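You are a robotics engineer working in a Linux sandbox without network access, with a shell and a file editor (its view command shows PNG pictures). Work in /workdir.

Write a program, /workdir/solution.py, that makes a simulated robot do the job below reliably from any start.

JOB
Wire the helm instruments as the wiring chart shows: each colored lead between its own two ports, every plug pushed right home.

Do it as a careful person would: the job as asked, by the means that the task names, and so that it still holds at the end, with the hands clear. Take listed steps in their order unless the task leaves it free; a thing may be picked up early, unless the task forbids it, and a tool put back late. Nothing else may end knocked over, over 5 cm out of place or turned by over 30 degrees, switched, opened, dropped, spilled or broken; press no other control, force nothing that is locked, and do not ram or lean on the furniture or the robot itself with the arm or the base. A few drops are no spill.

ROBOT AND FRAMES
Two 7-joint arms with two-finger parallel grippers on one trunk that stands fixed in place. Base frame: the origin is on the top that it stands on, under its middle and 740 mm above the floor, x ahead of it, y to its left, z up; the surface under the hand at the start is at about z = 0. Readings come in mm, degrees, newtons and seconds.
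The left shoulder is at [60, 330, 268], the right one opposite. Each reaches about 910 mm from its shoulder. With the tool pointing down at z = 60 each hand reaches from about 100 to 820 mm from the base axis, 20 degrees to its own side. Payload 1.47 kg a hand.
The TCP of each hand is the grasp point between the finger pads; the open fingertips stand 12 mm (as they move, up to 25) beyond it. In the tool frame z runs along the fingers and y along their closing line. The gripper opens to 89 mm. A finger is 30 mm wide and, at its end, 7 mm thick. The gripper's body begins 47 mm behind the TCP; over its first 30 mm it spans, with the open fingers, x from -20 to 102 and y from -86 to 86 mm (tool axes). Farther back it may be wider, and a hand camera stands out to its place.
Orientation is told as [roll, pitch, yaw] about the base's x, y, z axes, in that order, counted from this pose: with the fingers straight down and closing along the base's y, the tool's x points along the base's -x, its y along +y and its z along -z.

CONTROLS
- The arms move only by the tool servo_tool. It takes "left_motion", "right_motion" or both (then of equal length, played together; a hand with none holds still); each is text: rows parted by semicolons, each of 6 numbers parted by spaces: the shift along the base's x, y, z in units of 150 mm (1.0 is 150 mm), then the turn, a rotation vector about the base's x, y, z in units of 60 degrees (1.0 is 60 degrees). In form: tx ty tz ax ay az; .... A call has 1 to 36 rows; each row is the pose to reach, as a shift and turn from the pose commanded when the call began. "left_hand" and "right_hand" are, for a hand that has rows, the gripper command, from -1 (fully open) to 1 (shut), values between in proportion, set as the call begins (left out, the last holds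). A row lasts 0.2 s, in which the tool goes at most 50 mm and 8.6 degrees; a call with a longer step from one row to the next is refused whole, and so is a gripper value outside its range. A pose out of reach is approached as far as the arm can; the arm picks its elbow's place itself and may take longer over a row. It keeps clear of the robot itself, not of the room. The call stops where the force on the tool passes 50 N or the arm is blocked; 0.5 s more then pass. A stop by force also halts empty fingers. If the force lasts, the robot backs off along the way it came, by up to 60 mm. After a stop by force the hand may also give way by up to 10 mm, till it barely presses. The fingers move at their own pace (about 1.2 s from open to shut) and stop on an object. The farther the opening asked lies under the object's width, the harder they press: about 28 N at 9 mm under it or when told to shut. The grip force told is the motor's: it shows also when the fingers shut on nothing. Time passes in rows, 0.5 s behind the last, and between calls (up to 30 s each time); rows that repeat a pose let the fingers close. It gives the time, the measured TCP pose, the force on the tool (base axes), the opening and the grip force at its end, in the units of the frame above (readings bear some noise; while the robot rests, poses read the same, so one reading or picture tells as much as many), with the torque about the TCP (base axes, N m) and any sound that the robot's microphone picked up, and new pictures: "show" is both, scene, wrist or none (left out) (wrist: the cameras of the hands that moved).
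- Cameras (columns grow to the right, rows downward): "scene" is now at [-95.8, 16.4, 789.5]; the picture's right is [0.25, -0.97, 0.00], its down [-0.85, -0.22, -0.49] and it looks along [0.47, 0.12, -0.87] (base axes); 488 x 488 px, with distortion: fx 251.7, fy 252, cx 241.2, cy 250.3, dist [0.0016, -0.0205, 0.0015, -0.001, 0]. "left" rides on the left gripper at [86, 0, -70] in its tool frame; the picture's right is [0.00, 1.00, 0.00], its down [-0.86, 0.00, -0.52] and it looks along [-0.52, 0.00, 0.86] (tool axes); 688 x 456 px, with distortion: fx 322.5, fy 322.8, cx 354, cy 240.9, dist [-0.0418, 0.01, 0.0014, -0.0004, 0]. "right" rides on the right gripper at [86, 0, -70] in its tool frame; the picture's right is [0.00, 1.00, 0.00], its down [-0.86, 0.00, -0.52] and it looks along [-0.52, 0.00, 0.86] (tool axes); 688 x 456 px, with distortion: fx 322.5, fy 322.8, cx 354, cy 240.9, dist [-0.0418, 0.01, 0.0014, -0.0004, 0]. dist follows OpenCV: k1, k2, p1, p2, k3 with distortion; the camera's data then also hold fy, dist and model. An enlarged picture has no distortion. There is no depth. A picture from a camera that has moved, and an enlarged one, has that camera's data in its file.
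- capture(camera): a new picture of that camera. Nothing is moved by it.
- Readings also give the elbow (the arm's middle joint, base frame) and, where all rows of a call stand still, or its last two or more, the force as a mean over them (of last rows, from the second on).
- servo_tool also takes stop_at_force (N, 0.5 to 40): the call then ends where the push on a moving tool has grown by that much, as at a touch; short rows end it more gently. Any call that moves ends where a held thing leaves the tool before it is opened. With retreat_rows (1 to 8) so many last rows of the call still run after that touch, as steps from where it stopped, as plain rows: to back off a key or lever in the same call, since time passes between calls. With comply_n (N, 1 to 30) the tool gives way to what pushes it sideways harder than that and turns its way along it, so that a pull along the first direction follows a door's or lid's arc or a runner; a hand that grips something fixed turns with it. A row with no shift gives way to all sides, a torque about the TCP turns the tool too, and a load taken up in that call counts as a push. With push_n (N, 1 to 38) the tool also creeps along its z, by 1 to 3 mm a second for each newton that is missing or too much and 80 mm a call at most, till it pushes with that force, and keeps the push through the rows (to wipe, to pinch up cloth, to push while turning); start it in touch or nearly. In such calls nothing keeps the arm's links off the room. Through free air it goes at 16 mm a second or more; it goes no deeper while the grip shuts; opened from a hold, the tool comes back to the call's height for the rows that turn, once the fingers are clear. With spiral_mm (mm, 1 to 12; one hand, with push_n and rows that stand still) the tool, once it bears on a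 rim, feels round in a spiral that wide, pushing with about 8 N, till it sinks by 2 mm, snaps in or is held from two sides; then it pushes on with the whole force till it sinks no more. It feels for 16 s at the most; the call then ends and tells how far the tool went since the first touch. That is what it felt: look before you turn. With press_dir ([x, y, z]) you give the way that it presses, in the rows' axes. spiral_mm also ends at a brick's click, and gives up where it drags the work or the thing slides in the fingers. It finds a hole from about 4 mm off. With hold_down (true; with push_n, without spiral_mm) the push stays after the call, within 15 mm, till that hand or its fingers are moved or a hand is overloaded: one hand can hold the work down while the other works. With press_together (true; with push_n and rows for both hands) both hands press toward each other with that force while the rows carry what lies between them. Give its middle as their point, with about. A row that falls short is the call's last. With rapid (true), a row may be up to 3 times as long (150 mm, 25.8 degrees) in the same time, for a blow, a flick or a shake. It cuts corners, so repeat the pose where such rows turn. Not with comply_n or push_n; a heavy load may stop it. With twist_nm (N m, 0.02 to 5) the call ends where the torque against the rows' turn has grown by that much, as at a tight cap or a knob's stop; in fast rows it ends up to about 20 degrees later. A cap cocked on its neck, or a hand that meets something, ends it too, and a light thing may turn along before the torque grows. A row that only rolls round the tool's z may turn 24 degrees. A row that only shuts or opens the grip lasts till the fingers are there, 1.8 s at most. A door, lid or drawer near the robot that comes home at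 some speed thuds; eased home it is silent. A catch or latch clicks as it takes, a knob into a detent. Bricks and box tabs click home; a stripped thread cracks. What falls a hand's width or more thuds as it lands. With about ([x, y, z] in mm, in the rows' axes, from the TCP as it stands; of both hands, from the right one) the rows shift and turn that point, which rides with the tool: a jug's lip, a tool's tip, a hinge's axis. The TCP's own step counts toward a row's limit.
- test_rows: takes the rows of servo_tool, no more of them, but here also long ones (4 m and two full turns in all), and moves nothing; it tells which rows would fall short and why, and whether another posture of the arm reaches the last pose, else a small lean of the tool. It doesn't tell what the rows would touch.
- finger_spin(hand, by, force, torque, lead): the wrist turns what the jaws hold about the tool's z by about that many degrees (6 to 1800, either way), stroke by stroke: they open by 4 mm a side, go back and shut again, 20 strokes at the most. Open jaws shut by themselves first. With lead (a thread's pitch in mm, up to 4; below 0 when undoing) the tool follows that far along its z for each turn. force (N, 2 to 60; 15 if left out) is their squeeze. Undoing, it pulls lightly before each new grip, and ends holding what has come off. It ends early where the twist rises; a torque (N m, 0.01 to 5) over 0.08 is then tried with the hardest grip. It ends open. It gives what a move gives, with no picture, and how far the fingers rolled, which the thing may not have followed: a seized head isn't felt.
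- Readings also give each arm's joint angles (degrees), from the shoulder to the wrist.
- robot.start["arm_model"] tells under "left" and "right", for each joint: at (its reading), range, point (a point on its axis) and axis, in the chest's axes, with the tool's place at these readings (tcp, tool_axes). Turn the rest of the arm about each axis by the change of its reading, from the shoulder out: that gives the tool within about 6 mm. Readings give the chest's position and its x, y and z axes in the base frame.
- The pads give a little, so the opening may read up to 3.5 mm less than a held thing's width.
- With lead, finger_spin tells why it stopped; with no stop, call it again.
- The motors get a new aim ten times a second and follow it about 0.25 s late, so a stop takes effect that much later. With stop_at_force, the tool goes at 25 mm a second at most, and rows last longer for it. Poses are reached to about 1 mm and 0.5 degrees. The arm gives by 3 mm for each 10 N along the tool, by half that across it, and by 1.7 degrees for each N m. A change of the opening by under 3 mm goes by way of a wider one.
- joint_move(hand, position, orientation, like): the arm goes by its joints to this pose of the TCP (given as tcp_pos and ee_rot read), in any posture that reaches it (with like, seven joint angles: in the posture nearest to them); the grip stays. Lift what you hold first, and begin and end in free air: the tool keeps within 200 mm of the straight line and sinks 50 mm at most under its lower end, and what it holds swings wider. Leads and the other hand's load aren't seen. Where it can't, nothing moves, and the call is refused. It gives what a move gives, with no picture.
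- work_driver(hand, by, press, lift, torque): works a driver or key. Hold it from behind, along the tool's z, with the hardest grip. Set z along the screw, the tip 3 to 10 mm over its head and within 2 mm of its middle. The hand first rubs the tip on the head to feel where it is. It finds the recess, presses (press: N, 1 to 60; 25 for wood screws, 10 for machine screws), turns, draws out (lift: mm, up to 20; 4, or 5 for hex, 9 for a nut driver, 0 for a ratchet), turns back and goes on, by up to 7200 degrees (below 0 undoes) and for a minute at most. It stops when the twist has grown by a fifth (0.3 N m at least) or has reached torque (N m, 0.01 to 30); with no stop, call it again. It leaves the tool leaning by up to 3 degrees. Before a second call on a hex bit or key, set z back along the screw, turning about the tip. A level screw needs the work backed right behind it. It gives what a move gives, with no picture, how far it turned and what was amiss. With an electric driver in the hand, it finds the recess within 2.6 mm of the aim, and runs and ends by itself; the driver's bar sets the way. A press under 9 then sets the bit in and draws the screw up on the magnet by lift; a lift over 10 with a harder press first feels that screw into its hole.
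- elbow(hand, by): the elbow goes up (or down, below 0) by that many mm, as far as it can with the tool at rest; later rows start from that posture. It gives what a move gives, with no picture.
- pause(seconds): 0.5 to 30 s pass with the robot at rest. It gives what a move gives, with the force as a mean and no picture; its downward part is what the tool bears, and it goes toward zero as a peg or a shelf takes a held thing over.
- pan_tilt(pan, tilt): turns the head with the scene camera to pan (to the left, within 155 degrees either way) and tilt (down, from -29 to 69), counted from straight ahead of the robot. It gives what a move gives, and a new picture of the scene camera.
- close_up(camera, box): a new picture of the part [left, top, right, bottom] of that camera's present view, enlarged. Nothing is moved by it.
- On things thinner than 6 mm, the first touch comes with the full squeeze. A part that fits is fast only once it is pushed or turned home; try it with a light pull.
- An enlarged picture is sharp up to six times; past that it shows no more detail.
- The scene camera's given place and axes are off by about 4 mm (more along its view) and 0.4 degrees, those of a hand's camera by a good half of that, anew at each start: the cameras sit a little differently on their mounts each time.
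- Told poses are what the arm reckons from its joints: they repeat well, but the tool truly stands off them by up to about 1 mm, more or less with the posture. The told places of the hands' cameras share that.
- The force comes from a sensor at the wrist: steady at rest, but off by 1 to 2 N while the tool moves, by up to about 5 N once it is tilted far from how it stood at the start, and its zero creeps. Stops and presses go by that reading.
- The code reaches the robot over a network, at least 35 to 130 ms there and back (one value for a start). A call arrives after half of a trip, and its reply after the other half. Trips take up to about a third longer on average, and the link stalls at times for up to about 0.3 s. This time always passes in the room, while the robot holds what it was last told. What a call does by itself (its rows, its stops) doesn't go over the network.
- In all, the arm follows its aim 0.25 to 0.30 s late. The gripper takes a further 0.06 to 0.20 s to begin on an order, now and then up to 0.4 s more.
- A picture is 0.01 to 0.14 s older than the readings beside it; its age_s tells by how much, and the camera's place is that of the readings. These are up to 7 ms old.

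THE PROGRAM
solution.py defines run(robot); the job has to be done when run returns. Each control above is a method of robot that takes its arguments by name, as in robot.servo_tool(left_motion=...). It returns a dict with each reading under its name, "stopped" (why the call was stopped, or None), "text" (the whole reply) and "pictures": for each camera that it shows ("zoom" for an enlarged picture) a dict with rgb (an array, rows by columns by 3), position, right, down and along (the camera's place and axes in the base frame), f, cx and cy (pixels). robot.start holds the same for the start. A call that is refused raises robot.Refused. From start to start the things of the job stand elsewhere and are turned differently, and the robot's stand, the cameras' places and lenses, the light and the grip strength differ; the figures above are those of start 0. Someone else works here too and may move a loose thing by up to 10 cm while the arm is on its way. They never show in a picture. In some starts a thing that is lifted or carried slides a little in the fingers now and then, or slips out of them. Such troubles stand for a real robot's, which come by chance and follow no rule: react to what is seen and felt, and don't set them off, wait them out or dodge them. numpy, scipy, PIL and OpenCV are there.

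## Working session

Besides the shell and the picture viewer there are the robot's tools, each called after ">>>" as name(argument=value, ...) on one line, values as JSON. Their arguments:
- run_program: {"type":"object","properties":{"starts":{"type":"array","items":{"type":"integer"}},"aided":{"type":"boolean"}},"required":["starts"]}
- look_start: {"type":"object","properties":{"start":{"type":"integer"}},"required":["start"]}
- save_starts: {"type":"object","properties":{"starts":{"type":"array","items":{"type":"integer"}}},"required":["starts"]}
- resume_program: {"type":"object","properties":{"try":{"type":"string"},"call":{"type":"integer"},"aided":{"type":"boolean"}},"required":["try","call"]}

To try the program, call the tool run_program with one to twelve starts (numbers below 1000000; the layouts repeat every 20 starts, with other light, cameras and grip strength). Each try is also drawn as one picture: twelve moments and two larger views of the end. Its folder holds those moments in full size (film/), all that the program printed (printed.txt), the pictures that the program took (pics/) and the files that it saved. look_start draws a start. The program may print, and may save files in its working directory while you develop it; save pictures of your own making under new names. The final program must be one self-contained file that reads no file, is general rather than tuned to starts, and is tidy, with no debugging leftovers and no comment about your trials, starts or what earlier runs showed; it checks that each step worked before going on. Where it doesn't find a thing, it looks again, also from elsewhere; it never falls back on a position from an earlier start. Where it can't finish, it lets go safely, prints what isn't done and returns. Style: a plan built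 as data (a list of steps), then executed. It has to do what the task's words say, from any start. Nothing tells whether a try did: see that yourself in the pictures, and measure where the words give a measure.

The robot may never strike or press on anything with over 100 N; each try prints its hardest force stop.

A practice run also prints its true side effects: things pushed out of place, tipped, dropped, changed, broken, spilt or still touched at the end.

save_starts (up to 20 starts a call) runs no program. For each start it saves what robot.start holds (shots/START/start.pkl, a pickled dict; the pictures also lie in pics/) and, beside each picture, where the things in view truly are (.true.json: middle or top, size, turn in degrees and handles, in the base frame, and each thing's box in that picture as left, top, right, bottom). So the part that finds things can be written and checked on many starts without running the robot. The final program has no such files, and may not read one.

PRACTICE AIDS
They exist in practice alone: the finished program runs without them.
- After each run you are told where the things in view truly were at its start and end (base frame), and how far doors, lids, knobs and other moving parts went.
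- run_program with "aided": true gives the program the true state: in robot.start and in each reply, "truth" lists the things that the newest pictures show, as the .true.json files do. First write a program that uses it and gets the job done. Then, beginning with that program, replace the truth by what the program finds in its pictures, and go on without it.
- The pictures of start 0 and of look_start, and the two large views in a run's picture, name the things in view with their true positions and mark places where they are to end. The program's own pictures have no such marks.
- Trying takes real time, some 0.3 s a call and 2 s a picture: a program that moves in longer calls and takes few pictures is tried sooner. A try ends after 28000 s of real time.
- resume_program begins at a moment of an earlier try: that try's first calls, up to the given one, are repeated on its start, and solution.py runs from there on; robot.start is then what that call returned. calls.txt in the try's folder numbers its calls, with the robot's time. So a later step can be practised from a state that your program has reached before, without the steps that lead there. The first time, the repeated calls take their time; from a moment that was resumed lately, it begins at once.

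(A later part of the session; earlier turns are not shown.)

View /workdir/tmp/m.png

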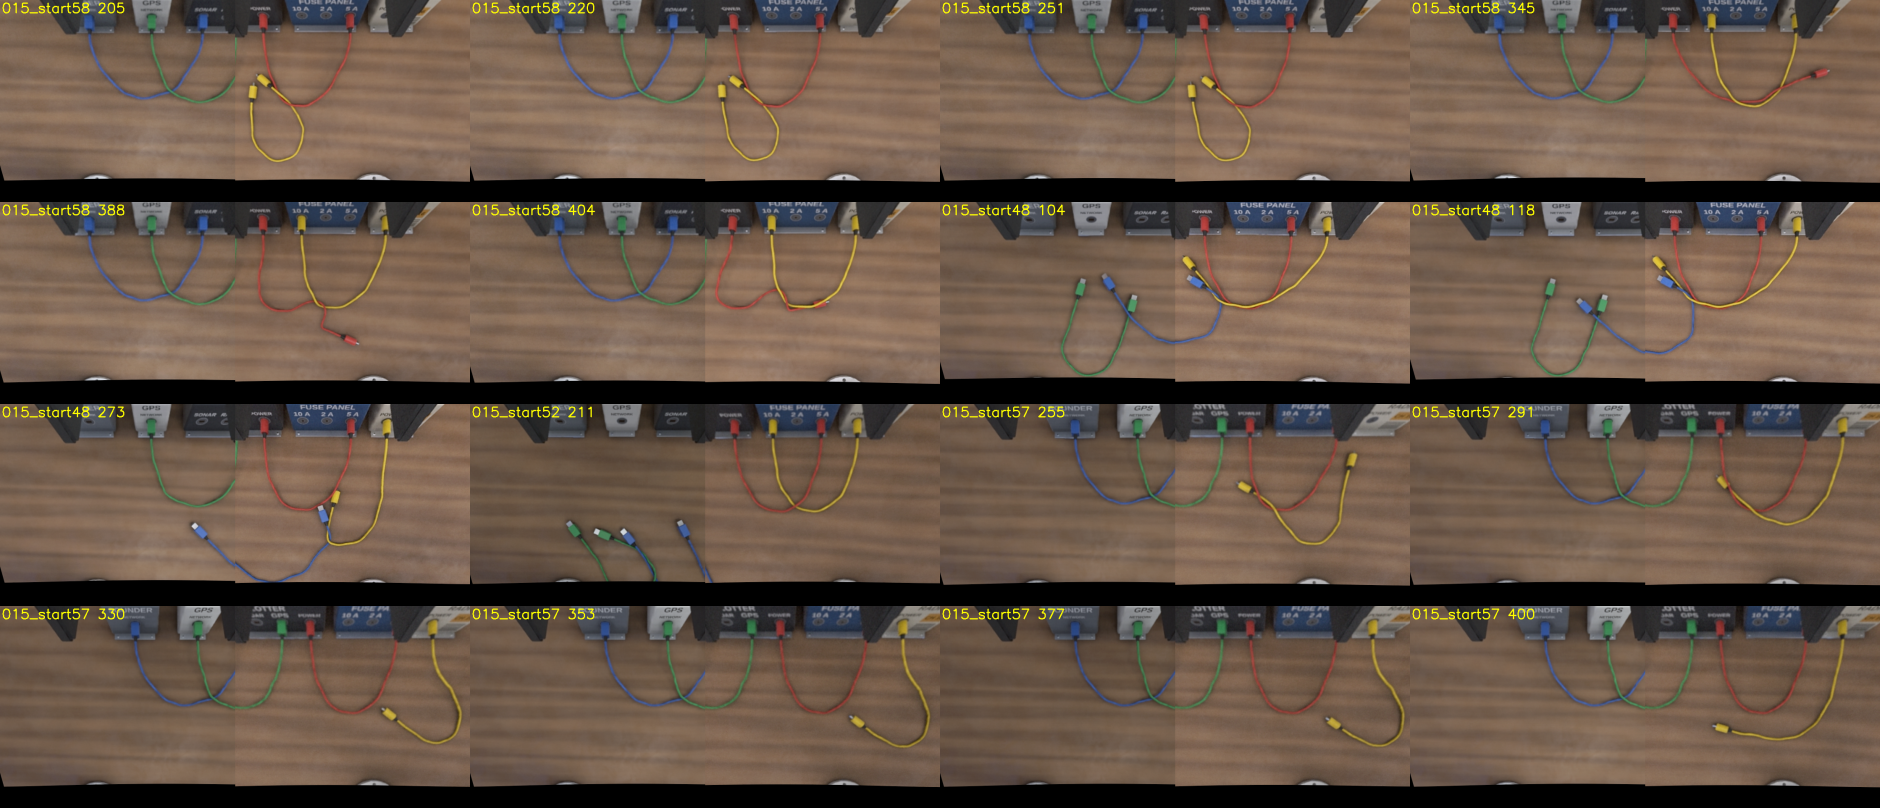

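```bash
cd /workdir && wc -l src/*.py && cat src/a_head.py src/f_hand.py
```

```text
   80 src/a_head.py
  154 src/b_view.py
   89 src/c_ports.py
   41 src/d_chart.py
  235 src/e_plugs.py
  121 src/f_hand.py
  553 src/g_job.py
 1273 total
"""Wire the helm instruments as the wiring chart shows.

The hand cameras find the row of ports, read the chart and find the plugs. The chart
becomes a plan with one step for each plug. A step takes the plug from above, measures
it in the fingers together with its port, and pushes it home by force control.
Lengths are in mm and angles in degrees; places are in the base frame unless said otherwise.
"""
from dataclasses import dataclass
from itertools import product

import cv2
import numpy as np
from scipy import ndimage
from scipy.spatial import cKDTree
from scipy.spatial.transform import Rotation

# The parts. A plug's own frame lies in the middle of its body, with x toward its tip.
HUES = {"blue": 222.0, "green": 135.0, "red": 1.0, "yellow": 48.0}
PORT_HEIGHT, DISC_RADIUS = 42.0, 11.0
BODY_HALF, PLUG_RADIUS, BEVEL = 14.0, 8.0, 1.4
BOOT_LENGTH, BOOT_RADIUS, CABLE_RADIUS, CABLE_LENGTH = 10.6, 4.85, 2.3, 400.0
TIP_LENGTH = {"box": 14.0, "barrel": 10.0}
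BODY_WIDTH = {"box": 17.0, "barrel": 16.0}

# The robot. A hand's frame lies at its TCP and has the base's axes when it points down.
SIDES = {"left": 1.0, "right": -1.0}
SHOULDERS, LEAST_REACH = np.array([[60.0, 330.0], [60.0, -330.0]]), 205.0
FULL_GAP, FINGER_REACH = 88.8, 25.4
HAND_OUTLINE = np.array([[x, side * y, 0.0] for side in (-1, 1)
                         for x, y in ((30, 30), (20, 86), (-102, 86), (-125, 45))])
POSTURE = [75.0, -50.0, -31.0, 135.0, -23.0, 88.0, -125.0]
X, Y, Z = np.eye(3)

# The way of working.
LOOKOUT, LOOKOUT_PITCH, CHART_PITCH = (330.0, 200.0, 300.0), -15.0, 53.0
OTHER_LOOKOUTS = [(430.0, [290, -130], 330.0, -15.0), (300.0, [420, -420], 350.0, -25.0),
                  (400.0, [60, -310], 330.0, -25.0)]
HOVER, CARRY_HEIGHT, GRIP_HEIGHT, GRIP_BACK, LIFT = 100.0, 92.0, 28.0, 8.0, 20.0
WIDE_OPENING, NARROW_OPENING = 32.0, 24.0
PUSH, HOME_WITHIN, LOOP_MARGIN, SURE_LIKENESS = 22.0, 0.7, 40.0, 1.35
TRIES, MOVES = 7, 8


class Trouble(Exception):
    """A step did not go as it should."""


def turn(yaw=0.0, pitch_up=0.0, roll=0.0):
    return Rotation.from_euler("xyz", [roll, -pitch_up, yaw], degrees=True)


def heading(yaw):
    return np.array([np.cos(np.radians(yaw)), np.sin(np.radians(yaw)), 0.0])


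def yaw_of(vector):
    return float(np.degrees(np.arctan2(vector[1], vector[0])))


def wrap(angle):
    return (angle + 180.0) % 360.0 - 180.0


def distance(a, b):
    return float(np.linalg.norm(np.subtract(a, b)))


def first(choice):
    return choice[0]


def at_height(point, z):
    return np.array([point[0], point[1], z], float)


def grid(xs, ys, zs):
    """All combinations of the coordinates, as an array [x, y, z, 3]."""
    return np.stack(np.meshgrid(xs, ys, zs, indexing="ij"), -1).astype(float)


# ---------------------------------------------------------------- the hands

def handy(point):
    """Whether a place on the table is neither too near to the robot nor too far out."""
    return (point[0] > 140.0 and abs(point[1]) < 560.0
            and np.linalg.norm(SHOULDERS - point[:2], axis=1).min() > LEAST_REACH)


class Hand:
    """One arm with its gripper and camera. A pose is (position, yaw, pitch up)."""

    def __init__(self, robot, readings, side):
        self.robot, self.readings, self.side = robot, readings, side
        self.yaw = 0.0
        self.shift, self.white = np.zeros(3), np.ones(3)
        self.lens = robot.start["pictures"][side]
        self.mount = self.position, self.rotation
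        self.lookout = np.array([LOOKOUT[0], SIDES[side] * LOOKOUT[1], LOOKOUT[2]])

    @property
    def position(self):
        return np.array(self.readings[self.side + "_tcp_pos"], float)

    @property
    def rotation(self):
        return Rotation.from_euler("xyz", self.readings[self.side + "_ee_rot"], degrees=True)

    @property
    def pitch(self):
        return -self.readings[self.side + "_ee_rot"][1]

    @property
    def gap(self):
        return self.readings[self.side + "_finger_gap"]

    def note(self, reply):
        self.readings.update(reply)
        self.yaw += wrap(yaw_of(self.rotation.apply(X)) - self.yaw)
        return reply

    def rows(self, poses):
        rows = []
        for position, yaw, pitch in poses:
            rotation = (turn(yaw, pitch) * self.rotation.inv()).as_rotvec(degrees=True)
            if abs(yaw - self.yaw) > 90 and rotation[2] * (yaw - self.yaw) < 0:
                rotation *= 1 - 360 / np.linalg.norm(rotation)
            rows.append(np.r_[(position - self.position) / 150, rotation / 60])
        return {self.side + "_motion": "; ".join(" ".join(f"{v:.5f}" for v in row) for row in rows)}

    def reaches(self, poses):
        return "every row is in reach" in self.robot.test_rows(**self.rows(poses))

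    def servo(self, gap=None, **options):
        if gap is not None:
            options[self.side + "_hand"] = 1 - 2 * gap / FULL_GAP
        return self.note(self.robot.servo_tool(**options))

    def move(self, position, yaw=None, pitch=0.0, pace=35.0, settle=0, **options):
        """Go straight to a pose, pace mm a row. Gives whether stop_at_force ended the move."""
        goal = np.r_[position, self.yaw if yaw is None else yaw, pitch]
        while True:
            here = np.r_[self.position, self.yaw, self.pitch]
            count = 1 + int(max(distance(goal[:3], here[:3]) / pace, distance(goal[3:], here[3:]) / 6.5))
            way = [*np.linspace(here, goal, count + 1)[1:]] + [goal] * settle
            stopped = self.servo(**self.rows((p[:3], *p[3:]) for p in way[:24]), **options)["stopped"]
            if stopped and "stop_at_force" not in options:
                raise Trouble(f"the {self.side} arm stopped: {stopped}")
            if stopped or len(way) <= 24:
                return bool(stopped)

    def place(self, position, yaw, pitch=0.0, settle=1, **options):
        """Go to a pose and take out what the arm misses it by."""
        self.move(position, yaw, pitch, pace=20.0, settle=settle, **options)
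        if distance(position, self.position) > 0.7:
            self.shift_by(position - self.position)

    def shift_by(self, shift=(0, 0, 0), rows=2, **options):
        row = " ".join(f"{v / 150:.5f}" for v in shift) + " 0 0 0"
        return self.servo(**{self.side + "_motion": "; ".join([row] * rows)}, **options)

    def grip(self, gap):
        self.shift_by(rows=1, gap=gap)

    def lower(self, position, yaw, gap):
        """Open to a gap over a place and go down to it. Gives whether it touched something."""
        self.place(position + 45.0 * Z, yaw, settle=3, gap=gap)
        return self.move(position, yaw, pace=5.0, stop_at_force=5.0)

    def unwind(self):
        """Go to the lookout by the joints, in the posture that leaves the wrist room to turn."""
        self.note(self.robot.joint_move(hand=self.side, position=self.lookout.tolist(),
                                        orientation=[0, 0, 0], like=POSTURE))
        self.yaw = wrap(self.yaw)

    def view(self, picture):
        return View(picture, self.rotation.apply(self.shift), self.white)

    def look(self):
        return self.view(self.robot.capture(camera=self.side)["pictures"][self.side])

    def look_at(self, point, zoom=2.3):
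        """An enlarged picture round a point."""
        lens, (position, rotation) = View(self.lens), self.mount
        local = self.rotation.inv().apply(point - self.position) - self.shift
        half = lens.size / zoom / 2
        middle = np.clip(lens.project(position + rotation.apply(local)), half, lens.size - half)
        box = [int(v) for v in np.r_[middle - half, middle + half]]
        return self.view(self.robot.close_up(camera=self.side, box=box)["pictures"]["zoom"])

    def calibrate(self):
        """Find the camera's true place and colour cast, with the open fingers against the room."""
        for rise in (0.0, 50.0, 100.0):
            self.move(self.lookout + (30.0 + rise) * Z, 0.0, CHART_PITCH, settle=1, gap=FULL_GAP)
            view = self.look_at(self.position, 1.7)
            shift, share = camera_shift(view, self.position, self.rotation)
            if share > 0.55:
                self.shift = shift
                break
        self.white = white_of(view)
```

```bash
cd /workdir && cat src/g_job.py | head -420
```

```text
# ---------------------------------------------------------------- the job

@dataclass(eq=False)
class Step:
    """Put one plug of a lead into its port. end is 1 for the lead's left end, -1 for its right."""
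    colour: str
    number: int
    port: Port
    end: int
    hand: Hand = None
    inserted: bool = False
    home: bool = False
    moves: int = 0
    failures: int = 0
    missed_at: tuple = ()
    trouble: str = "its plug was not found where it could be taken"

    @property
    def has_tries(self):
        return self.failures < TRIES and self.moves < MOVES

    def __str__(self):
        return f"{self.colour} plug into port {self.number + 1} from the left"


class Helm:
    """The two hands and what they know of the instruments and the leads."""

    def __init__(self, robot):
        readings = dict(robot.start)
        self.robot = robot
        self.hands = [Hand(robot, readings, side) for side in SIDES]
        self.panel, self.wiring, self.dots = None, {}, 0
        self.plan, self.views, self.loose, self.over = [], [], {}, {}

    # Getting about

    def make_way(self, hand, ys):
        """Take the other hand well aside of where this one is to go."""
        other, = (h for h in self.hands if h is not hand)
        side = SIDES[other.side]
        y = side * min(max(side * y for y in ys) + 330.0, 720.0)
        if side * (y - other.position[1]) > 5.0:
            other.move([other.lookout[0], y, other.lookout[2]], 0.0)

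    def withdraw(self):
        """Bring both hands, open, to their lookouts."""
        for hand in sorted(self.hands, key=lambda hand: SIDES[hand.side] * hand.position[1]):
            if distance(hand.position, hand.lookout) > 5.0 or abs(hand.pitch - LOOKOUT_PITCH) > 3:
                hand.move(hand.lookout, 0.0, LOOKOUT_PITCH, settle=1, gap=FULL_GAP)

    def clearance(self, position, yaw):
        """How much nearer to the instruments a hand that points down there might come."""
        return self.panel.room(position + turn(yaw).apply(HAND_OUTLINE)).min() - 4.0

    def hand_fits(self, position, yaw):
        return self.clearance(position, yaw) > 0.0

    def choose_hand(self, grip, goal, yaws):
        """A hand that can carry from a grip to a goal with one of these pairs of yaws, and its yaw."""
        yaws = [(a, b) for a, b in yaws if self.hand_fits(grip, a) and self.hand_fits(goal, b)]
        if not yaws:
            return None, None
        leaning = grip[1] + goal[1] + 4.0 * np.clip(yaws[0][0], -90, 90)
        for hand in sorted(self.hands, key=lambda hand: -SIDES[hand.side] * leaning):
            if min(SIDES[hand.side] * y for y in (grip[1], goal[1])) < -430.0:
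                continue
            self.make_way(hand, [grip[1], goal[1]])
            for a, b in yaws:
                if hand.reaches([(at_height(grip, HOVER), a, 0.0), (grip, a, 0.0), (goal, b, 0.0)]):
                    return hand, a
            self.withdraw()
        return None, None

    def let_go(self):
        """Lay down whatever is held, clear of the instruments, and bring the hands up."""
        for hand in self.hands:
            if hand.position[2] > LOOKOUT[2] - 50.0:
                continue
            if hand.gap < NARROW_OPENING - 1.0:
                if hand.gap > 2.0 and hand.position[2] > GRIP_HEIGHT + 10.0:
                    hand.move(self.open_ground(hand.position), stop_at_force=10.0)
                    hand.move(at_height(hand.position, GRIP_HEIGHT + 3.0), stop_at_force=5.0)
                hand.grip(WIDE_OPENING)
            hand.move(at_height(hand.position, max(hand.position[2], 160.0)))
        try:
            self.withdraw()
        except Trouble:
            self.get_ready()

    # Finding things

    def get_ready(self):
        for hand in sorted(self.hands, key=lambda hand: SIDES[hand.side] * hand.position[1]):
            hand.unwind()

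    def calibrate(self):
        for hand in self.hands:
            hand.calibrate()

    def stations(self, x, ys, z, pitch):
        """Send the nearer hand to each of these places in turn."""
        for y in ys:
            hand = self.hands[0 if y >= 0 else 1]
            self.make_way(hand, [y])
            if distance(hand.position, [x, y, z]) > 5.0 or abs(hand.pitch - pitch) > 3.0:
                hand.move([x, y, z], 0.0, pitch, settle=1)
            yield hand

    def study_chart(self):
        for hand in self.stations(LOOKOUT[0], [200, -200, 380, 0, -380], 330.0, CHART_PITCH):
            wiring, dots = read_chart(hand.look())
            if (len(wiring), dots) > (len(self.wiring), self.dots):
                self.wiring, self.dots = wiring, dots
            if len(wiring) == len(HUES):
                return
        if not self.wiring:
            raise Trouble("the wiring chart was not found")

    def study_ports(self):
        sightings = []
        for hand in self.stations(350.0, [200, -200, 60, -60, 340, -340, 130, -130], 170.0, 30.0):
            for aside in (-190.0, 0.0, 190.0):
                ahead = at_height(hand.position + [130.0, aside, 0.0], PORT_HEIGHT)
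                sightings += find_ports(hand.look_at(ahead, 2.6))
            if len(sightings) >= self.dots:
                self.panel = Panel(sightings)
                ports = self.panel.ports
                if len(ports) == self.dots and all(ports[a].kind == ports[b].kind
                                                   for a, b in self.wiring.values()):
                    return
        raise Trouble("the ports that were found do not match the chart")

    def make_plan(self):
        self.plan = [Step(colour, number, self.panel.ports[number], end)
                     for colour, pair in self.wiring.items() for number, end in zip(pair, (1, -1))]

    def mate(self, step):
        return next(s for s in self.plan if s.colour == step.colour and s is not step)

    def loose_plugs(self, step):
        """The plugs of a step's lead that lie on the table, each with the view nearest to it."""
        seated = [s.port.centre - BODY_HALF * self.panel.inward for s in self.plan
                  if s.inserted and s.colour == step.colour]
        seen = [(plug, view) for view in self.views
                for plug in find_plugs(view, step.colour, step.port.kind, view.origin, [360, 450])
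                if all(distance(*view.project([plug.centre, centre])) > 15 for centre in seated)
                and (plug.likeness > SURE_LIKENESS or self.panel.room(plug.centre) > 10.0)]
        found = []
        for plug, view in sorted(seen, key=lambda pair: distance(pair[0].centre, pair[1].origin)
                                 - 300.0 * pair[0].likeness):
            if all(distance(plug.centre, other.centre) > (14 if view is there else 40)
                   for other, there in found):
                found.append((plug, view))
        return found[:2 - len(seated)]

    def assign_plugs(self, steps):
        """Give each step its plug, so that the lead's ends do not cross."""
        self.loose = {}
        for colour in self.wiring:
            ends = [step for step in steps if step.colour == colour]
            found = self.loose_plugs(ends[0]) if ends else []
            left = sum(heading(plug.yaw + 90.0) for plug, _ in found) + 0.5 * Y
            found.sort(key=lambda pair: -pair[0].centre @ left)
            self.loose.update(zip(ends, found))

    def survey(self, steps):
        self.withdraw()
        self.views = [hand.look() for hand in self.hands]
        self.over = {colour: set.union(*(leads_over(view, colour) for view in self.views))
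                     for colour in self.wiring}
        self.assign_plugs(steps)
        for x, ys, z, pitch in OTHER_LOOKOUTS:
            if sum(plug.likeness > SURE_LIKENESS for plug, _ in self.loose.values()) < len(steps):
                self.views += [hand.look() for hand in self.stations(x, ys, z, pitch)]
                self.assign_plugs(steps)
        self.withdraw()

    # Choosing the next move

    def loop_depth(self, colour, point, margin):
        """How deep a point lies in the loop that a lead makes once it is wired, from 0 to 1."""
        left, right = (self.panel.ports[number].centre for number in self.wiring[colour])
        span = min(distance(left, right), CABLE_LENGTH)
        reach = 2 * BODY_HALF + BOOT_LENGTH + 0.43 * np.sqrt(CABLE_LENGTH ** 2 - span ** 2)
        aside = abs((point - (left + right) / 2) @ self.panel.leftward)
        ahead = max(self.panel.room(point), 0.0)
        level = (aside / (span / 2 + margin)) ** 2.5 + (ahead / (reach + margin)) ** 2.5
        return max(1 - level ** 0.4, 0.0)

    def in_loop(self, colour, point, margin):
        return self.loop_depth(colour, point, margin) > 0.0

    def wired(self):
        return {step.colour for step in self.plan if step.inserted and self.mate(step).inserted}

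    def open_ground(self, point):
        """The first place out from a point that is clear of the instruments and the wired leads."""
        while (self.panel.room(point) < 130.0
               or any(self.in_loop(colour, point, 30.0) for colour in self.wired())):
            point = point - 5.0 * self.panel.inward
        return point

    def is_trapped(self, step, goal):
        """Whether carrying a plug to a goal would hook its cable round a lead that is wired."""
        plug, view = self.loose[step]
        end = [plug] + [piece for _, piece in trace_cable(view, plug, 120.0)]
        return any(self.in_loop(colour, part.centre, 10.0)
                   for colour in self.wired() & self.over[step.colour] for part in end
                   if not (self.in_loop(colour, plug.centre, 0.0) and self.in_loop(colour, goal, 0.0)))

    def in_the_way(self, step):
        """The steps whose plugs would end up under the lead of this one."""
        margin = 15.0 if self.mate(step).inserted else LOOP_MARGIN
        return [other for other, (plug, _) in self.loose.items()
                if other.colour != step.colour and other.moves < MOVES / 2
                and self.in_loop(step.colour, plug.centre, margin)]

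    def hindrance(self, step):
        if step not in self.loose:
            return 8.0
        plug, _ = self.loose[step]
        return (2.0 * step.failures + 1.0 * max(step.moves - 1, 0)
                + 2.0 * (not self.hand_fits(plug.at(-GRIP_BACK * X), plug.yaw))
                + 4.0 * plug_covered(self.views, plug)
                + 1.0 * plug_flanked(self.views, plug, np.arange(-6, 36, 2)))

    def bother(self, step):
        """How awkward it would be to do a step now. A lead is best drawn along, not pushed."""
        mate = self.mate(step)
        cost = (self.hindrance(step) + 1.5 * len(self.in_the_way(step))
                + 24.0 * bool(self.over[step.colour] - self.wired()))
        if mate.inserted:
            return cost - 12.0
        if mate in self.loose:
            apart = step.end * (step.port.centre - self.loose[mate][0].centre) @ self.panel.leftward
            cost += np.clip(1.5 - apart / 150.0, 0.0, 3.0)
            cost += 5.0 * self.is_trapped(mate, mate.port.centre)
        return cost + 0.8 * self.hindrance(mate)

    # Taking hold of plugs and cables

    def is_covered(self, hand, plug, view):
        """Whether a lead still seems to pass over a plug when it is seen from both sides as well."""
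        views, hover = [view], hand.position
        for side in (1.0, -1.0):
            if plug_covered(views, plug):
                place = hover + turn(hand.yaw).apply([50.0, 45.0 * side, 75.0])
                place += min(self.clearance(place, hand.yaw), 0.0) * self.panel.inward
                hand.move(place, settle=1)
                views.append(hand.look_at(plug.centre + 20.0 * Z, 1.8))
        return plug_covered(views, plug)

    def natural_yaw(self, step):
        """A plug's yaw, counted the way that its lead has been bent open."""
        return 70.0 * step.end + wrap(self.loose[step][0].yaw - 70.0 * step.end)

    def pick(self, step, hand, yaw):
        """Take a step's plug and lift it a little. Gives where it lies in the hand, or None."""
        plug, _ = self.loose[step]
        hand.move(at_height(plug.at(-GRIP_BACK * X), HOVER), yaw, settle=1)
        view = hand.look_at(plug.centre + 5.0 * Z)
        seen = refind_plug(view, plug, step.port.kind)
        if seen is None and all(distance(plug.centre, place) > 15.0 for place in step.missed_at):
            step.missed_at += (plug.centre,)
            raise Trouble("the plug was no longer where it had been seen")
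        if seen is None or self.is_covered(hand, seen, view):
            return None

        skew = wrap(2.0 * (yaw - plug.yaw)) / 2.0
        yaw += wrap(seen.yaw - plug.yaw) * (abs(skew) < 1.0)
        tight = plug_flanked([view], seen, np.arange(-6, 36, 2)) and abs(skew) < 1.0
        on_cable = plug_flanked([view], seen, [CABLE_RADIUS - PLUG_RADIUS])
        height = max(GRIP_HEIGHT + 2.5 * on_cable, seen.centre[2] + 17.0)
        hand.lower(at_height(seen.at(-GRIP_BACK * X), height), yaw,
                   NARROW_OPENING if tight else WIDE_OPENING)
        if hand.position[2] < height + 3.0:
            hand.grip(0.0)
        if hand.gap < 1.0:
            raise Trouble("the fingers closed on nothing")
        if abs(hand.gap - BODY_WIDTH[step.port.kind]) < 2.0:
            held = hand.rotation.inv().apply(seen.centre - hand.position) * [1, 0, 1]
            hand.move(hand.position + LIFT * Z, pace=10.0, settle=1)
            if not (tight and self.is_hooked(step, hand, held)):
                return np.r_[held, 0.0]
            hand.move(hand.position - (LIFT - 2.0) * Z, pace=5.0, stop_at_force=4.0)
        hand.grip(WIDE_OPENING)
        return None

    @staticmethod
    def is_hooked(step, hand, held):
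        """Whether another lead has come up with the plug in the fingers."""
        top = held + grid(np.arange(-18, 13), np.arange(-4, 5), [4]).reshape(-1, 3)
        top = hand.position + hand.rotation.apply(top)
        return occupied([hand.look_at(top.mean(0))], others(step.colour), top)

    # Making room

    def drawback(self, step, place, loops):
        """How poor a place would be for a step's plug to wait in, out of these leads' loops."""
        (_, view), mate = self.loose[step], self.mate(step)
        around = place.at(grid(np.arange(-36, 36, 2), np.arange(-30, 31, 2), [-4]))
        depths = {colour: self.loop_depth(colour, place.centre, LOOP_MARGIN + 12.0)
                  for colour in self.wiring if colour != step.colour}
        deepest = max((depths[colour] for colour in loops), default=0.0)
        cost = (8.0 * (deepest > 0.0) + 12.0 * deepest + 1.0 * any(depths.values())
                + 12.0 * (not self.hand_fits(place.centre + 25.0 * self.panel.inward, place.yaw))
                + 12.0 * (place.centre[0] < 200.0 or not handy(place.centre))
                + 3.0 * occupied([view], others(step.colour), around))
        for other, (plug, _) in self.loose.items():
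            cost += 6.0 * (other is not step and distance(plug.centre, place.centre) < 50.0)
        if mate.inserted:
            apart = step.end * (place.centre - mate.port.centre) @ self.panel.leftward
            cost += (12.0 * (distance(place.centre, mate.port.centre) > 0.85 * CABLE_LENGTH)
                     + max(150.0 - apart, 0.0) / 25.0)
        return cost

    def waiting_place(self, step, loops):
        """The best place to lay a step's plug, pointing at the instruments; None if all are poor."""
        plug, view = self.loose[step]
        yaw = np.clip(self.natural_yaw(step), -20.0, 20.0)
        axis = grid([-BODY_HALF, 0.0, BODY_HALF], [0], [-4])
        choices = []
        for length, off in product(range(20, 301, 10), range(-105, 106, 15)):
            place = Spot(step.colour, plug.centre - length * heading(off), yaw)
            way = np.linspace(plug.at(axis), place.at(axis), 2 * length)
            cost = self.drawback(step, place, loops)
            if cost < 8.0 and not occupied([view], self.over[step.colour], way):
                choices.append((cost + length / 60.0 + abs(off) / 40.0, place))
        return min(choices, key=first, default=(None, None))[1]

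    def pulls(self, step, loops):
        """The ways to pull a step's plug out by its cable, as (cost, piece of cable, shift)."""
        (plug, view), mate = self.loose[step], self.mate(step)
        for along, piece in trace_cable(view, plug)[2::2]:
            hold = (along / 60.0 + 12.0 * (not handy(piece.centre))
                    + 10.0 * cable_crowded(self.views, piece))
            for length, off in product(range(50, 201, 30), (0, -25, 25, -50, 50, -80, 80)):
                shift = length * heading(yaw_of(piece.centre - plug.centre) + off)
                goal = piece.centre + shift
                way = yaw_of(plug.centre - goal)
                if distance(goal, plug.centre) < along + 35.0:
                    continue
                crosses = any(self.in_loop(colour, piece.centre + part * shift, 15.0)
                              != self.in_loop(colour, piece.centre, 0.0)
                              for colour in self.wired() for part in (0.5, 1.0))
                crosses |= occupied([view], self.over[step.colour],
                                    np.linspace(piece.centre + 0.2 * shift, goal, 2 * length))
                taut = mate.inserted and distance(goal, mate.port.centre) > CABLE_LENGTH - along
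                cost = self.drawback(step, Spot(step.colour, goal + along * heading(way), way), loops)
                if handy(goal):
                    yield (hold + cost + length / 100.0 + abs(off) / 40.0 + 8.0 * crosses + 12.0 * taut,
                           piece, shift)

    def choose_pull(self, step, loops):
        """A piece of cable, where to pull it, and the hand and yaw that can do so."""
        for _, piece, shift in sorted(self.pulls(step, loops), key=first)[:24:3]:
            grip = at_height(piece.centre, FINGER_REACH)
            yaws = sorted([wrap(piece.yaw), wrap(piece.yaw + 180.0)], key=abs)
            hand, yaw = self.choose_hand(grip, grip + shift, [(yaw, yaw) for yaw in yaws])
            if hand:
                return piece, shift, hand, yaw
        raise Trouble("neither the plug nor its cable can be reached")

    def drag(self, step, loops):
        """Pull a plug that cannot be taken where it lies into the open, by its cable."""
        step.moves += 1
        self.let_go()
        piece, shift, hand, yaw = self.choose_pull(step, loops)
        hand.move(at_height(piece.centre, HOVER), yaw, settle=1)
        centre = refind_cable(hand.look_at(piece.centre), piece)
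        if centre is None:
            raise Trouble("the cable was no longer where it had been seen")
        if hand.lower(at_height(centre, FINGER_REACH + 0.8), yaw, NARROW_OPENING):
            hand.shift_by(1.5 * Z)
        hand.grip(0.0)
        if not 1.0 < hand.gap < 5.0 * CABLE_RADIUS:
            raise Trouble("the fingers did not get the cable")
        hand.shift_by(6.0 * Z)
        hand.move(hand.position + shift, pace=10.0, stop_at_force=5.0)
        hand.grip(NARROW_OPENING)
        self.let_go()

    def set_aside(self, step, loops):
        """Lay a step's plug down out of the loops of these leads, or else pull it out of them."""
        plug, _ = self.loose[step]
        place = self.waiting_place(step, loops)
        if place is None or self.is_trapped(step, place.centre):
            return self.drag(step, loops)
        natural = self.natural_yaw(step)
        grip, goal = (at_height(spot.at(-GRIP_BACK * X), GRIP_HEIGHT) for spot in (plug, place))
        skews = np.copysign([0.0, 12.0, 180.0], -natural)
        hand, yaw = self.choose_hand(grip, goal, [(natural + skew, place.yaw + skew) for skew in skews])
        if hand is None or self.pick(step, hand, yaw) is None:
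            return self.drag(step, loops)
        step.moves += 1
        if any(self.in_loop(colour, point, 20.0)
               for colour in self.wired() for point in np.linspace(grip, goal, 5)):
            hand.move(at_height(hand.position, CARRY_HEIGHT - 12.0), pace=15.0)
        hand.move(at_height(goal, hand.position[2]), hand.yaw + place.yaw - natural, pace=15.0)
        hand.move(goal + 2.5 * Z, pace=5.0, stop_at_force=4.0)
        hand.grip(WIDE_OPENING)
        return self.let_go()

    # Plugging in

    def aim(self, step, hand, held):
        """Look at the plug in the fingers and its port together. Gives where the plug lies."""
        port, panel = step.port, self.panel
        tip = held[:3] + (BODY_HALF + TIP_LENGTH[port.kind]) * X
        before = port.centre - 55.0 * panel.inward + 15.0 * Z
        hand.move(before - turn(panel.yaw).apply(tip), panel.yaw, pace=20.0, settle=2)
        view = hand.look_at(before - 18.0 * panel.inward + 5.0 * Z, 2.1)
        held, share = fit_held(view, step.colour, port.kind, hand.position, hand.rotation, held)
        if share < 0.5 or abs(held[3]) > 10.0 or hand.gap < 12.0:
            raise Trouble("the plug does not sit right in the fingers")
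        centre, share = refind_port(view, port, panel.yaw)
        if share < 0.4:
            raise Trouble("the port cannot be seen")
        port.centre = centre
```

```bash
cd /workdir && cat src/g_job.py | tail -n +421
```

```text
        return held

    def push(self, hand, **how):
        """Push the held plug toward the instruments. Gives whether it was heard to snap in."""
        reply = hand.shift_by(rows=9, push_n=PUSH, press_dir=self.panel.inward.tolist(), **how)
        return "snap" in str(reply.get("heard", ""))

    def insert(self, step, hand, held):
        port, panel = step.port, self.panel
        hand.move(at_height(hand.position, CARRY_HEIGHT), pace=15.0)
        aside = abs((hand.position - port.centre) @ panel.leftward)
        wide = np.clip(0.6 * aside, 95.0, 190.0)
        hand.move(at_height(port.centre - wide * panel.inward, CARRY_HEIGHT), panel.yaw, pace=20.0)
        length = TIP_LENGTH[port.kind]
        for how in (dict(comply_n=2.0), dict(spiral_mm=4.0), dict(spiral_mm=6.0)):
            held = self.aim(step, hand, held)
            pitch = max(-held[3], -6.0) if abs(held[3]) > 3.0 else 0.0
            tip = held[:3] + turn(0.0, held[3]).apply((BODY_HALF + length) * X)
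            hand.place(port.centre - 4.0 * panel.inward - turn(panel.yaw, pitch).apply(tip), panel.yaw, pitch)
            snapped = self.push(hand, **how)
            depth = (hand.position + hand.rotation.apply(tip) - port.centre) @ panel.inward
            if snapped or depth > 0.6 * length:
                if not snapped:
                    self.push(hand, comply_n=2.0)
                step.hand, step.inserted = hand, True
                return self.release(hand)
            hand.shift_by(-28.0 * panel.inward)
        raise Trouble("the plug did not go into its port")

    def release(self, hand):
        """Leave a plug in its port. The arm still aims beyond the port, so it backs off first."""
        hand.grip(WIDE_OPENING)
        hand.shift_by(5.0 * Z - 24.0 * self.panel.inward)
        hand.move(hand.position + 35.0 * Z, pace=20.0)

    def inspect(self, step):
        """How far a step's plug stands out of its port; None if it is not in it."""
        hand, port, panel = step.hand, step.port, self.panel
        for aside in (0.0, 25.0):
            hand.move(at_height(port.centre - 30.0 * panel.inward + aside * panel.leftward, 150.0),
                      panel.yaw, settle=1, gap=FULL_GAP)
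            out = stand_out(hand.look_at(port.centre - BODY_HALF * panel.inward, 3.0),
                            step.colour, port, panel.yaw)
            if out is not None:
                return out
        return None

    def make_sure(self, step):
        """See that a plug is right home, and push it again if it is not."""
        hand, panel = step.hand, self.panel
        step.home = False
        self.make_way(hand, [step.port.centre[1]])
        for _ in range(3):
            out = self.inspect(step)
            if out is None:
                step.inserted = False
                raise Trouble("the plug came out of its port")
            if out < HOME_WITHIN:
                step.home = True
                return
            grip = step.port.centre - (out + BODY_HALF + GRIP_BACK) * panel.inward + 21.0 * Z
            if not hand.lower(grip, panel.yaw, WIDE_OPENING):
                hand.grip(0.0)
                self.push(hand, comply_n=2.0)
            self.release(hand)
        raise Trouble("the plug does not go right home")

    def plug_in(self, step):
        plug, _ = self.loose[step]
        if step.moves < MOVES / 2 and self.is_trapped(step, step.port.centre):
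            return self.drag(step, self.wired())
        natural = self.natural_yaw(step)
        hand, yaw = self.choose_hand(
            at_height(plug.at(-GRIP_BACK * X), GRIP_HEIGHT),
            step.port.centre - 60.0 * self.panel.inward + 21.0 * Z,
            [(natural + skew, self.panel.yaw) for skew in np.copysign([0.0, 12.0], -natural)])
        if hand is None:
            return self.set_aside(step, self.wired())
        held = self.pick(step, hand, yaw)
        if held is None:
            return self.drag(step, self.wired())
        self.insert(step, hand, held)
        return self.make_sure(step)

    # Working through the plan

    def attempt(self, action, step, *details):
        try:
            action(step, *details)
        except (Trouble, self.robot.Refused) as trouble:
            step.failures += 1
            step.trouble = str(trouble)
            self.let_go()

    def next_step(self):
        steps = [step for step in self.plan if not step.inserted]
        if not any(step.has_tries for step in steps):
            return None
        self.survey(steps)
        return min((step for step in self.loose if step.has_tries), key=self.bother, default=None)

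    def wire(self):
        for _ in range(3):
            for step in iter(self.next_step, None):
                loops = self.wired() | {step.colour}
                blocker = next((other for other in sorted(self.in_the_way(step), key=self.hindrance)
                                if self.waiting_place(other, loops)), None)
                if blocker:
                    self.attempt(self.set_aside, blocker, loops)
                else:
                    self.attempt(self.plug_in, step)
            for hand in self.hands:
                self.withdraw()
                for step in sorted(self.plan, key=lambda step: step.number):
                    if step.inserted and step.hand is hand:
                        self.attempt(self.make_sure, step)
            if all(step.home for step in self.plan):
                return


def run(robot):
    helm = Helm(robot)
    stages = [helm.get_ready, helm.calibrate, helm.study_chart, helm.study_ports, helm.make_plan,
              helm.wire, helm.withdraw]
    try:
        for stage in stages:
            stage()
    except (Trouble, robot.Refused) as trouble:
        print(f"Stopped: {trouble}")
        helm.let_go()
    for step in helm.plan:
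        if not step.home:
            print(f"Not done: {step} ({step.trouble})")
```

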